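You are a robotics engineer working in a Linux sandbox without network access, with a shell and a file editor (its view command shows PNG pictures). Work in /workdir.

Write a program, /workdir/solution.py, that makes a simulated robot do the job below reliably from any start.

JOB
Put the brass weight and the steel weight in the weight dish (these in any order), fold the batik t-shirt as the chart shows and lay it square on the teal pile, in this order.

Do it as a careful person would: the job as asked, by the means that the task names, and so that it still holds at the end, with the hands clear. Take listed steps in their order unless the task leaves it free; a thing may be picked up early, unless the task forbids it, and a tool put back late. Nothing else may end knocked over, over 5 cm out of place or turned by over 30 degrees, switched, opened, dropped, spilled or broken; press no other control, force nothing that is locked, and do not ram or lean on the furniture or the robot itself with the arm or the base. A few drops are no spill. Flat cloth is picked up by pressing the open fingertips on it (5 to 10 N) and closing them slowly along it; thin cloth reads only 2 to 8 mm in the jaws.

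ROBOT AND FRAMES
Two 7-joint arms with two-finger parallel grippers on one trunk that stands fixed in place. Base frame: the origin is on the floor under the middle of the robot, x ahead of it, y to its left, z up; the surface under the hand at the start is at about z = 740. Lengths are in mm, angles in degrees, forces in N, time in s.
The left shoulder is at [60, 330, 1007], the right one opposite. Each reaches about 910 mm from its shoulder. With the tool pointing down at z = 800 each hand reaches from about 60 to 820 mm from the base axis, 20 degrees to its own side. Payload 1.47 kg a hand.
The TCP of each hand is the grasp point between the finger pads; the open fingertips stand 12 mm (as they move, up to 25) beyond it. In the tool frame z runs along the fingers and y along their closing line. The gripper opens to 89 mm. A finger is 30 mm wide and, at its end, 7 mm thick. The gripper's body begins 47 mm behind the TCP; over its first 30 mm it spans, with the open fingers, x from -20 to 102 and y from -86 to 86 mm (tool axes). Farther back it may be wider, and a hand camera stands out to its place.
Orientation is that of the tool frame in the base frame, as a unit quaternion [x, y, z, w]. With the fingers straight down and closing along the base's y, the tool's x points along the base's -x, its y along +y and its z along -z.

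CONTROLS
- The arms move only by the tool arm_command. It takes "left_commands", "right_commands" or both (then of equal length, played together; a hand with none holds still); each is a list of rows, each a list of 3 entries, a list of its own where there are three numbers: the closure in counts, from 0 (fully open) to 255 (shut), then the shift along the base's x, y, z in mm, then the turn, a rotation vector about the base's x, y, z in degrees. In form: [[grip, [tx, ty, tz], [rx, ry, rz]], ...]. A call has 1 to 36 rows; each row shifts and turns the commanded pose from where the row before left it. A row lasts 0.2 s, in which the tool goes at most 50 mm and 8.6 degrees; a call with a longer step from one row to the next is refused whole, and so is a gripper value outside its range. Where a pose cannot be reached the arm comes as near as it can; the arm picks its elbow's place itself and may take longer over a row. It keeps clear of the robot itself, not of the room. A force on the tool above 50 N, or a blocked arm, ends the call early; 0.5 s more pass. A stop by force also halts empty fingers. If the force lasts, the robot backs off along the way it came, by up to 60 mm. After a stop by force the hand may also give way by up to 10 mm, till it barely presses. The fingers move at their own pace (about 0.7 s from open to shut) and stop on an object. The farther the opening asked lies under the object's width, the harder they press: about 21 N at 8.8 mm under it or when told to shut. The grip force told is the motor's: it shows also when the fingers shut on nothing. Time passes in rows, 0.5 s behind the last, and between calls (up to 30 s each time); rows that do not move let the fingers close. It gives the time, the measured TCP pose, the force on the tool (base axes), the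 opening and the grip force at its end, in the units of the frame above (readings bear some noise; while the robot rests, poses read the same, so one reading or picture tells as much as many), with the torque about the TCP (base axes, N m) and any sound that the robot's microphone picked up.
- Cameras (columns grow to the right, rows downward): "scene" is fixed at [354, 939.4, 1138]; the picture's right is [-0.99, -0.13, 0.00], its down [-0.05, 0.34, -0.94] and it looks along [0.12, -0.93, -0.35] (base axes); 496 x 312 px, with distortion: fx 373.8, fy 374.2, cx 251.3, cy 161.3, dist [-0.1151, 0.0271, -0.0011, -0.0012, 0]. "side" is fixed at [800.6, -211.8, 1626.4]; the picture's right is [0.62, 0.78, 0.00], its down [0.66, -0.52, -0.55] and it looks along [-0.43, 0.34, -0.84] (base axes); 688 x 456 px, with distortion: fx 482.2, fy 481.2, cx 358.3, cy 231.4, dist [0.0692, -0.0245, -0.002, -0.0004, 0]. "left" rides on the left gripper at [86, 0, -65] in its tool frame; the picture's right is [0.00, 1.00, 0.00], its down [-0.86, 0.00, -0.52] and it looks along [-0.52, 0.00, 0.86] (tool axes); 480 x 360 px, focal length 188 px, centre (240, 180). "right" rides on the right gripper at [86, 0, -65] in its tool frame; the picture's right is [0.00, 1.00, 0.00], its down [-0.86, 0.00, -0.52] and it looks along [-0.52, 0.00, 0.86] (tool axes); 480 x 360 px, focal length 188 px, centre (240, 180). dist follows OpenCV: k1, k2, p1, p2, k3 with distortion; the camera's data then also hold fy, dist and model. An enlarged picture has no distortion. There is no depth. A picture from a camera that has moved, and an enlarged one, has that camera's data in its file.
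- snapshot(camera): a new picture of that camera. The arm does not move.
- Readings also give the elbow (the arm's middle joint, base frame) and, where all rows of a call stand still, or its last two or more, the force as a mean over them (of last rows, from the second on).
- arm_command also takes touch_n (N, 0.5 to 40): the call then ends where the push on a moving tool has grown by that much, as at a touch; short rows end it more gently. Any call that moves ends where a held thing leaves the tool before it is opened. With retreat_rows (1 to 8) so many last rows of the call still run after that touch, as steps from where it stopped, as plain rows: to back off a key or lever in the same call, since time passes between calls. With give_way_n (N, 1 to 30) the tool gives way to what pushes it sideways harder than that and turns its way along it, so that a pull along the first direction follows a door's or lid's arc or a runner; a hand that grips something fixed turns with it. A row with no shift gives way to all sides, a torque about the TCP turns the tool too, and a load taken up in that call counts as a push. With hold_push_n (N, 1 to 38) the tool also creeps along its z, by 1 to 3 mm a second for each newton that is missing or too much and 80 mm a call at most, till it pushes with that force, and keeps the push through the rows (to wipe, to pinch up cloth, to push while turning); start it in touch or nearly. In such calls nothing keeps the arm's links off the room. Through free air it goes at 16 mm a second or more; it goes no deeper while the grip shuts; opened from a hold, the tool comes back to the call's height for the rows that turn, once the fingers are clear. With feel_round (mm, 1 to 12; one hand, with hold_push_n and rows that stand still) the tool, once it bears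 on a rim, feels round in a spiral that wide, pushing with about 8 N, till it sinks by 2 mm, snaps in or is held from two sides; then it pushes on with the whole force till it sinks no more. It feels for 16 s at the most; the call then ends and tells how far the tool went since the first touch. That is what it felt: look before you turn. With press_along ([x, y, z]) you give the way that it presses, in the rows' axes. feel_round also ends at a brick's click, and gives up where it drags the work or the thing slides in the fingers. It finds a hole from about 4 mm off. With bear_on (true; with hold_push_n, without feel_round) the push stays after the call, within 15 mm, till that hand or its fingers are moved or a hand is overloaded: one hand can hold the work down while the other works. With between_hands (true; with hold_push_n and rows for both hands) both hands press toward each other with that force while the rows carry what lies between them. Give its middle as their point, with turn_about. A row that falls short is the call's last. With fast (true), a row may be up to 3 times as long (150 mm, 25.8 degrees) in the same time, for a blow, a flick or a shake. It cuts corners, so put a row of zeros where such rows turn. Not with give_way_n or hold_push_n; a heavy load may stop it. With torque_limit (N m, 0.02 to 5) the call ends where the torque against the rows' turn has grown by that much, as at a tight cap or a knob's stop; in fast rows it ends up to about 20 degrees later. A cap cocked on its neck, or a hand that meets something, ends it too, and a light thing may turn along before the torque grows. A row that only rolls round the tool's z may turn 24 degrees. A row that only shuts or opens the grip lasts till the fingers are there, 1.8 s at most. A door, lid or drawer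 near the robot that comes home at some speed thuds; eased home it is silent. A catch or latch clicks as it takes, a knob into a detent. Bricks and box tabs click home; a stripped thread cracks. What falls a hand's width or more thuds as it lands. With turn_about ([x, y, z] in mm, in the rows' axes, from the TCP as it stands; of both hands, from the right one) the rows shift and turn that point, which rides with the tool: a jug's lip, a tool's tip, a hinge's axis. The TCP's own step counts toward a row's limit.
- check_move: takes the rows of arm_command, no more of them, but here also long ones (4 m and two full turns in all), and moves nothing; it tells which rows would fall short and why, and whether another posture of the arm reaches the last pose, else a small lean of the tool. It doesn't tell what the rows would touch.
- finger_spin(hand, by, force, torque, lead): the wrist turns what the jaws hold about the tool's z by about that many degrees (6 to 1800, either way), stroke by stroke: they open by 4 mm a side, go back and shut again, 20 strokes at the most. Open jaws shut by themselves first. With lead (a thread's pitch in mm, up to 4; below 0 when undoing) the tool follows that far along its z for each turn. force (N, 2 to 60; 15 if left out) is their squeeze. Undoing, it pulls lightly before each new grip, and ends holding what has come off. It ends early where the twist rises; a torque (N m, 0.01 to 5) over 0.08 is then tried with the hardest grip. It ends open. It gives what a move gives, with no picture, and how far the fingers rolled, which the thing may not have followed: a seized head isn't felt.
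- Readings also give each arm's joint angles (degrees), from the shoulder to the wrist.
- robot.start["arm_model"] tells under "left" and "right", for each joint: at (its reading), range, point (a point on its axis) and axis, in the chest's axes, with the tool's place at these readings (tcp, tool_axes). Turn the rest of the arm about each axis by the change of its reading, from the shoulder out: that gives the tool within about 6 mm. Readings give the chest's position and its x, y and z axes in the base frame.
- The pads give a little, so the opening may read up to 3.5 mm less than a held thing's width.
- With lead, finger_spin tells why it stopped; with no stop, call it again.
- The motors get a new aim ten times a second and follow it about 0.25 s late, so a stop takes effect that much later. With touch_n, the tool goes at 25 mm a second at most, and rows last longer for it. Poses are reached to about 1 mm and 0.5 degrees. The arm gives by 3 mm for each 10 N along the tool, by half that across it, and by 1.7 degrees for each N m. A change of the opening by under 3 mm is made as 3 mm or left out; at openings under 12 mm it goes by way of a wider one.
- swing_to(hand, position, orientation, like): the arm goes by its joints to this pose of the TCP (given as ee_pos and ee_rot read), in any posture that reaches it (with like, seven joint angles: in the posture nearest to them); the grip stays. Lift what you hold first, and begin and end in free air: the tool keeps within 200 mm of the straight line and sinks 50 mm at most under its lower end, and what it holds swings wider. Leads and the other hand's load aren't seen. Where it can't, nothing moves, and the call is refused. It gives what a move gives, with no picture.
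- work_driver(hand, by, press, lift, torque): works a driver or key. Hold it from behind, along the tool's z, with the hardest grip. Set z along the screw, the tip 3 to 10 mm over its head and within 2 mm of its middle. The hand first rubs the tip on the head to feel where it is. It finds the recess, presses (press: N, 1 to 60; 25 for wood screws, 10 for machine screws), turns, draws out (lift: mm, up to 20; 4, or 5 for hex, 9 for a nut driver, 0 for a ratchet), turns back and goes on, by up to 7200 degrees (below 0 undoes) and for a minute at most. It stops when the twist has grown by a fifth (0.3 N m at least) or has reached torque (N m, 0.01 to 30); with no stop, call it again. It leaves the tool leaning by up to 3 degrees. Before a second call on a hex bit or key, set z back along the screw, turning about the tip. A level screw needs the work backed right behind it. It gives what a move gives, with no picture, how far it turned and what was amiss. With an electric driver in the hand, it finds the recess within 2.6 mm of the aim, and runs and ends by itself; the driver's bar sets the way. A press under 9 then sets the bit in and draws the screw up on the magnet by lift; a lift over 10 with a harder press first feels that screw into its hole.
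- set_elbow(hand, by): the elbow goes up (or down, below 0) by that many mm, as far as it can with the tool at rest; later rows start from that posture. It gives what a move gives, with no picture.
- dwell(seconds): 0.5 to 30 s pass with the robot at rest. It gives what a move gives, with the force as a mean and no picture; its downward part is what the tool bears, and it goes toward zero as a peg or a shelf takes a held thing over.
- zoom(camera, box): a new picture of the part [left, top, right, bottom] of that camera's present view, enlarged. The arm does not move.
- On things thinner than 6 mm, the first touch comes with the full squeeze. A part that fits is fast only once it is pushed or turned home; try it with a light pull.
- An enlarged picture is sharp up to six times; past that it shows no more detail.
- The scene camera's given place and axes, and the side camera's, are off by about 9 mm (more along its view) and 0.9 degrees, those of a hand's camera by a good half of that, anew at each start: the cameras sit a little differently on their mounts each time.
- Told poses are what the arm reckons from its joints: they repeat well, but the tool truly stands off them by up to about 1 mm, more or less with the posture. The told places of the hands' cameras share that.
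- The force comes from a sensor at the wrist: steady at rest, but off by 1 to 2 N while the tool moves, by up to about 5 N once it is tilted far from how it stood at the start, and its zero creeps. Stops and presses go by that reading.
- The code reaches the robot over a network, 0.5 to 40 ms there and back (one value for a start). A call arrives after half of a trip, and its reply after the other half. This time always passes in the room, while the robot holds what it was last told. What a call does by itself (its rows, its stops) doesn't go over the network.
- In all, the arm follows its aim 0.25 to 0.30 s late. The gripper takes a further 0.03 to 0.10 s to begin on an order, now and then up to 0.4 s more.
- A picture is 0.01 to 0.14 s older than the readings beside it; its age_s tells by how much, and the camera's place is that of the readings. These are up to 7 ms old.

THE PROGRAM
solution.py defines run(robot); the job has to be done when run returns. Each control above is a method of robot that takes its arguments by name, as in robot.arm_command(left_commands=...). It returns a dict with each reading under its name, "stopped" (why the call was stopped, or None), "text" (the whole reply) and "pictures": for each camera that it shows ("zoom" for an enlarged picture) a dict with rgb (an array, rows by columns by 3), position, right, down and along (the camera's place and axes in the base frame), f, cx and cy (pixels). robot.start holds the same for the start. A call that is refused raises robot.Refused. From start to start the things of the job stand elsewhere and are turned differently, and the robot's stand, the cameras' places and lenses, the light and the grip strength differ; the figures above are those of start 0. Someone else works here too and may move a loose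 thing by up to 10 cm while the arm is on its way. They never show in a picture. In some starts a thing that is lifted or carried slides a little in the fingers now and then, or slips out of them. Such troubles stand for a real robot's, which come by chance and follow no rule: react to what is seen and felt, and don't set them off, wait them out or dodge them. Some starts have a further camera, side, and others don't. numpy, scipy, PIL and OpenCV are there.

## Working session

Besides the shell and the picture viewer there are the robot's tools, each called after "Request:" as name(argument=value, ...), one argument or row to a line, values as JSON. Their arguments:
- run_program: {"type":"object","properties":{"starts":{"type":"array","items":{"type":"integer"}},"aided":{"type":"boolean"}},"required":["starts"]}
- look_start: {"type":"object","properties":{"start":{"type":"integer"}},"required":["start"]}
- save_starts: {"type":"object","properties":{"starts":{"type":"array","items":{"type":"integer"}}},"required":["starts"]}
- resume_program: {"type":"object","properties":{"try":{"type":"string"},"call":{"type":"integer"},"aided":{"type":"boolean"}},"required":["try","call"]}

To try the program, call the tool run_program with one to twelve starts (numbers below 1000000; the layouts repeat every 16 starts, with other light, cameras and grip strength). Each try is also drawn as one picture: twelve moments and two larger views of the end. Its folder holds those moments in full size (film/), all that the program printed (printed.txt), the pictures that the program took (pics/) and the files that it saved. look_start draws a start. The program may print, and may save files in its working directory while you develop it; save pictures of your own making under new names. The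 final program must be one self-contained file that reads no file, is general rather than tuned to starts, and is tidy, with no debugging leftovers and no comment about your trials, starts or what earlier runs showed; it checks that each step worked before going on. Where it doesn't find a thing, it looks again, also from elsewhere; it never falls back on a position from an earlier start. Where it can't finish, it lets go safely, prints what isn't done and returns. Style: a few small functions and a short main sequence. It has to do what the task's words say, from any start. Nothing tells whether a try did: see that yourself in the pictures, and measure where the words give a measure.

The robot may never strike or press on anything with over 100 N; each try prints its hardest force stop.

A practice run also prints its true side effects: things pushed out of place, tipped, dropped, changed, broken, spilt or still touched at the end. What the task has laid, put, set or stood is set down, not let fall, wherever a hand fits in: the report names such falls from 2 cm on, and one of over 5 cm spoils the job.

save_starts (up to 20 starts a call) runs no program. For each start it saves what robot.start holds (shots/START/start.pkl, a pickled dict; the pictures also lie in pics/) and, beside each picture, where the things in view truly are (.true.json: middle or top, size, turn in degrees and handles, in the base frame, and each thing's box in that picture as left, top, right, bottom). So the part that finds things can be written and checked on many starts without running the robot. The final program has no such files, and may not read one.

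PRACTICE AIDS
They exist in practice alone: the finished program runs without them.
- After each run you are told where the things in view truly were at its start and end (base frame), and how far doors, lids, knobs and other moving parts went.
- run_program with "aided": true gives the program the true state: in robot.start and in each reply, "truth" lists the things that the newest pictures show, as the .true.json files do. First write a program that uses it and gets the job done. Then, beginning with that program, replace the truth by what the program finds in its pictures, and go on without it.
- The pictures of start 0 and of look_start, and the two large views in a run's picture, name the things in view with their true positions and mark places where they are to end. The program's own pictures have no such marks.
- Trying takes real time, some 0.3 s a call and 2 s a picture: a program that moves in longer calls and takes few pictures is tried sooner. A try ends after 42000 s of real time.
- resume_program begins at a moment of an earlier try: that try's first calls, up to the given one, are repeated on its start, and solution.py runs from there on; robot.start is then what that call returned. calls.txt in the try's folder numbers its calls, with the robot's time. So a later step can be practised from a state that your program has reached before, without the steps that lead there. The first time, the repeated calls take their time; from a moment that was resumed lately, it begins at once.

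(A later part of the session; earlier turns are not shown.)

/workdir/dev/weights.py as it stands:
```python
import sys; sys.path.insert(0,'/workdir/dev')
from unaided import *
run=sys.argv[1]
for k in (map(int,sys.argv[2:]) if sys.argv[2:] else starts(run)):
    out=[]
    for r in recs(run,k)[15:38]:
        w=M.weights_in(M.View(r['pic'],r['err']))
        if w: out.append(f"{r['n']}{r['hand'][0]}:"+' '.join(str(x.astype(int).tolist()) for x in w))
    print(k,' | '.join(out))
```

View /tmp/w.png

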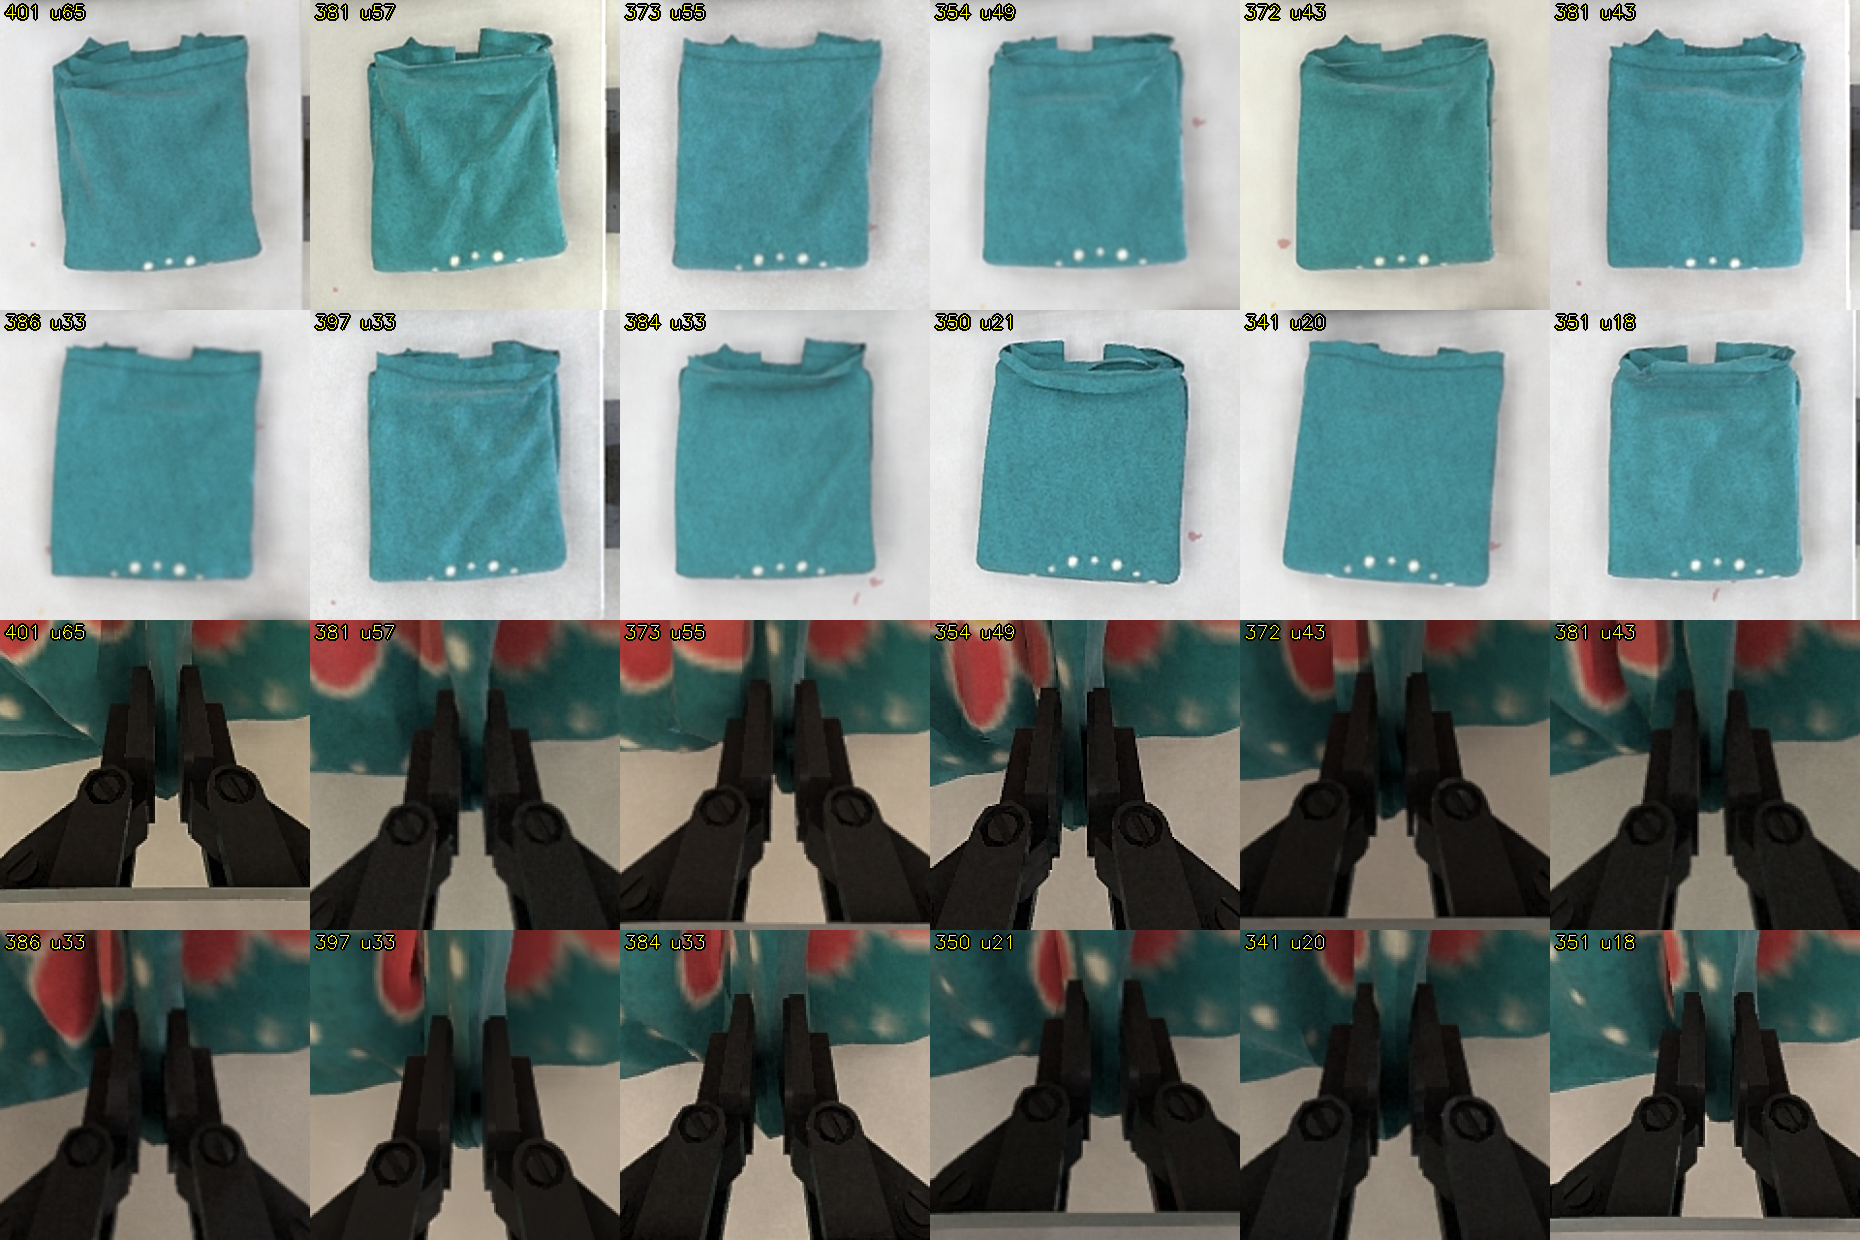

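```bash
cd /workdir && cmp solution.py runs/038_start404/solution.py && cmp solution.py runs/035_start392/solution.py && echo "identical to the tested file"; python -c "import ast;ast.parse(open('solution.py').read())" && echo parses; grep -nE "open\(|pickle|truth|imwrite|imread|sleep|import (os|sys)|start [0-9]|TODO" solution.py; grep -n "print(" solution.py; python dev/weights.py 038 397 401 403 | cut -c1-330
```

```text
identical to the tested file
parses
812:        print(f'Not done: {"; ".join(to_do)} ({why}).')
397 47l:[444, 135] | 49l:[445, 134] | 52l:[446, 134] [378, -204] | 56r:[378, -199] | 60l:[445, 136] | 71l:[389, 278] | 73l:[389, 279] | 76l:[388, 282] [378, -205] | 80r:[380, -197] | 84l:[380, -200] | 94l:[389, 278] [390, 223] | 96l:[388, 280] [390, 223] | 100r:[390, 227] [389, 283] [404, 201] | 115r:[390, 228] [389, 284] | 129r
401 47l:[384, -14] | 49l:[384, -15] | 52l:[386, -12] | 56r:[384, -7] [491, -356] | 60l:[384, -12] | 71l:[389, 229] | 73l:[391, 228] | 76l:[389, 232] | 79r:[490, -356] | 82r:[492, -358] | 95l:[391, 228] [388, 172] | 97l:[390, 229] [388, 172] | 101r:[385, 178] [389, 235] | 116r:[385, 179] [389, 236] | 129r:[387, 181] | 137l:[393, 
403 47l:[277, 129] | 49l:[278, 128] | 52l:[278, 130] | 55r:[278, 134] | 59l:[279, 131] | 71l:[289, 377] | 73l:[289, 378] | 75l:[287, 381] | 79r:[312, -195] | 83l:[313, -195] | 94l:[289, 377] [290, 320] | 97l:[289, 378] [290, 321] | 100r:[288, 326] [289, 383] | 116r:[290, 325] [289, 383] | 129r:[288, 386] [289, 327] | 145r:[288, 
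```

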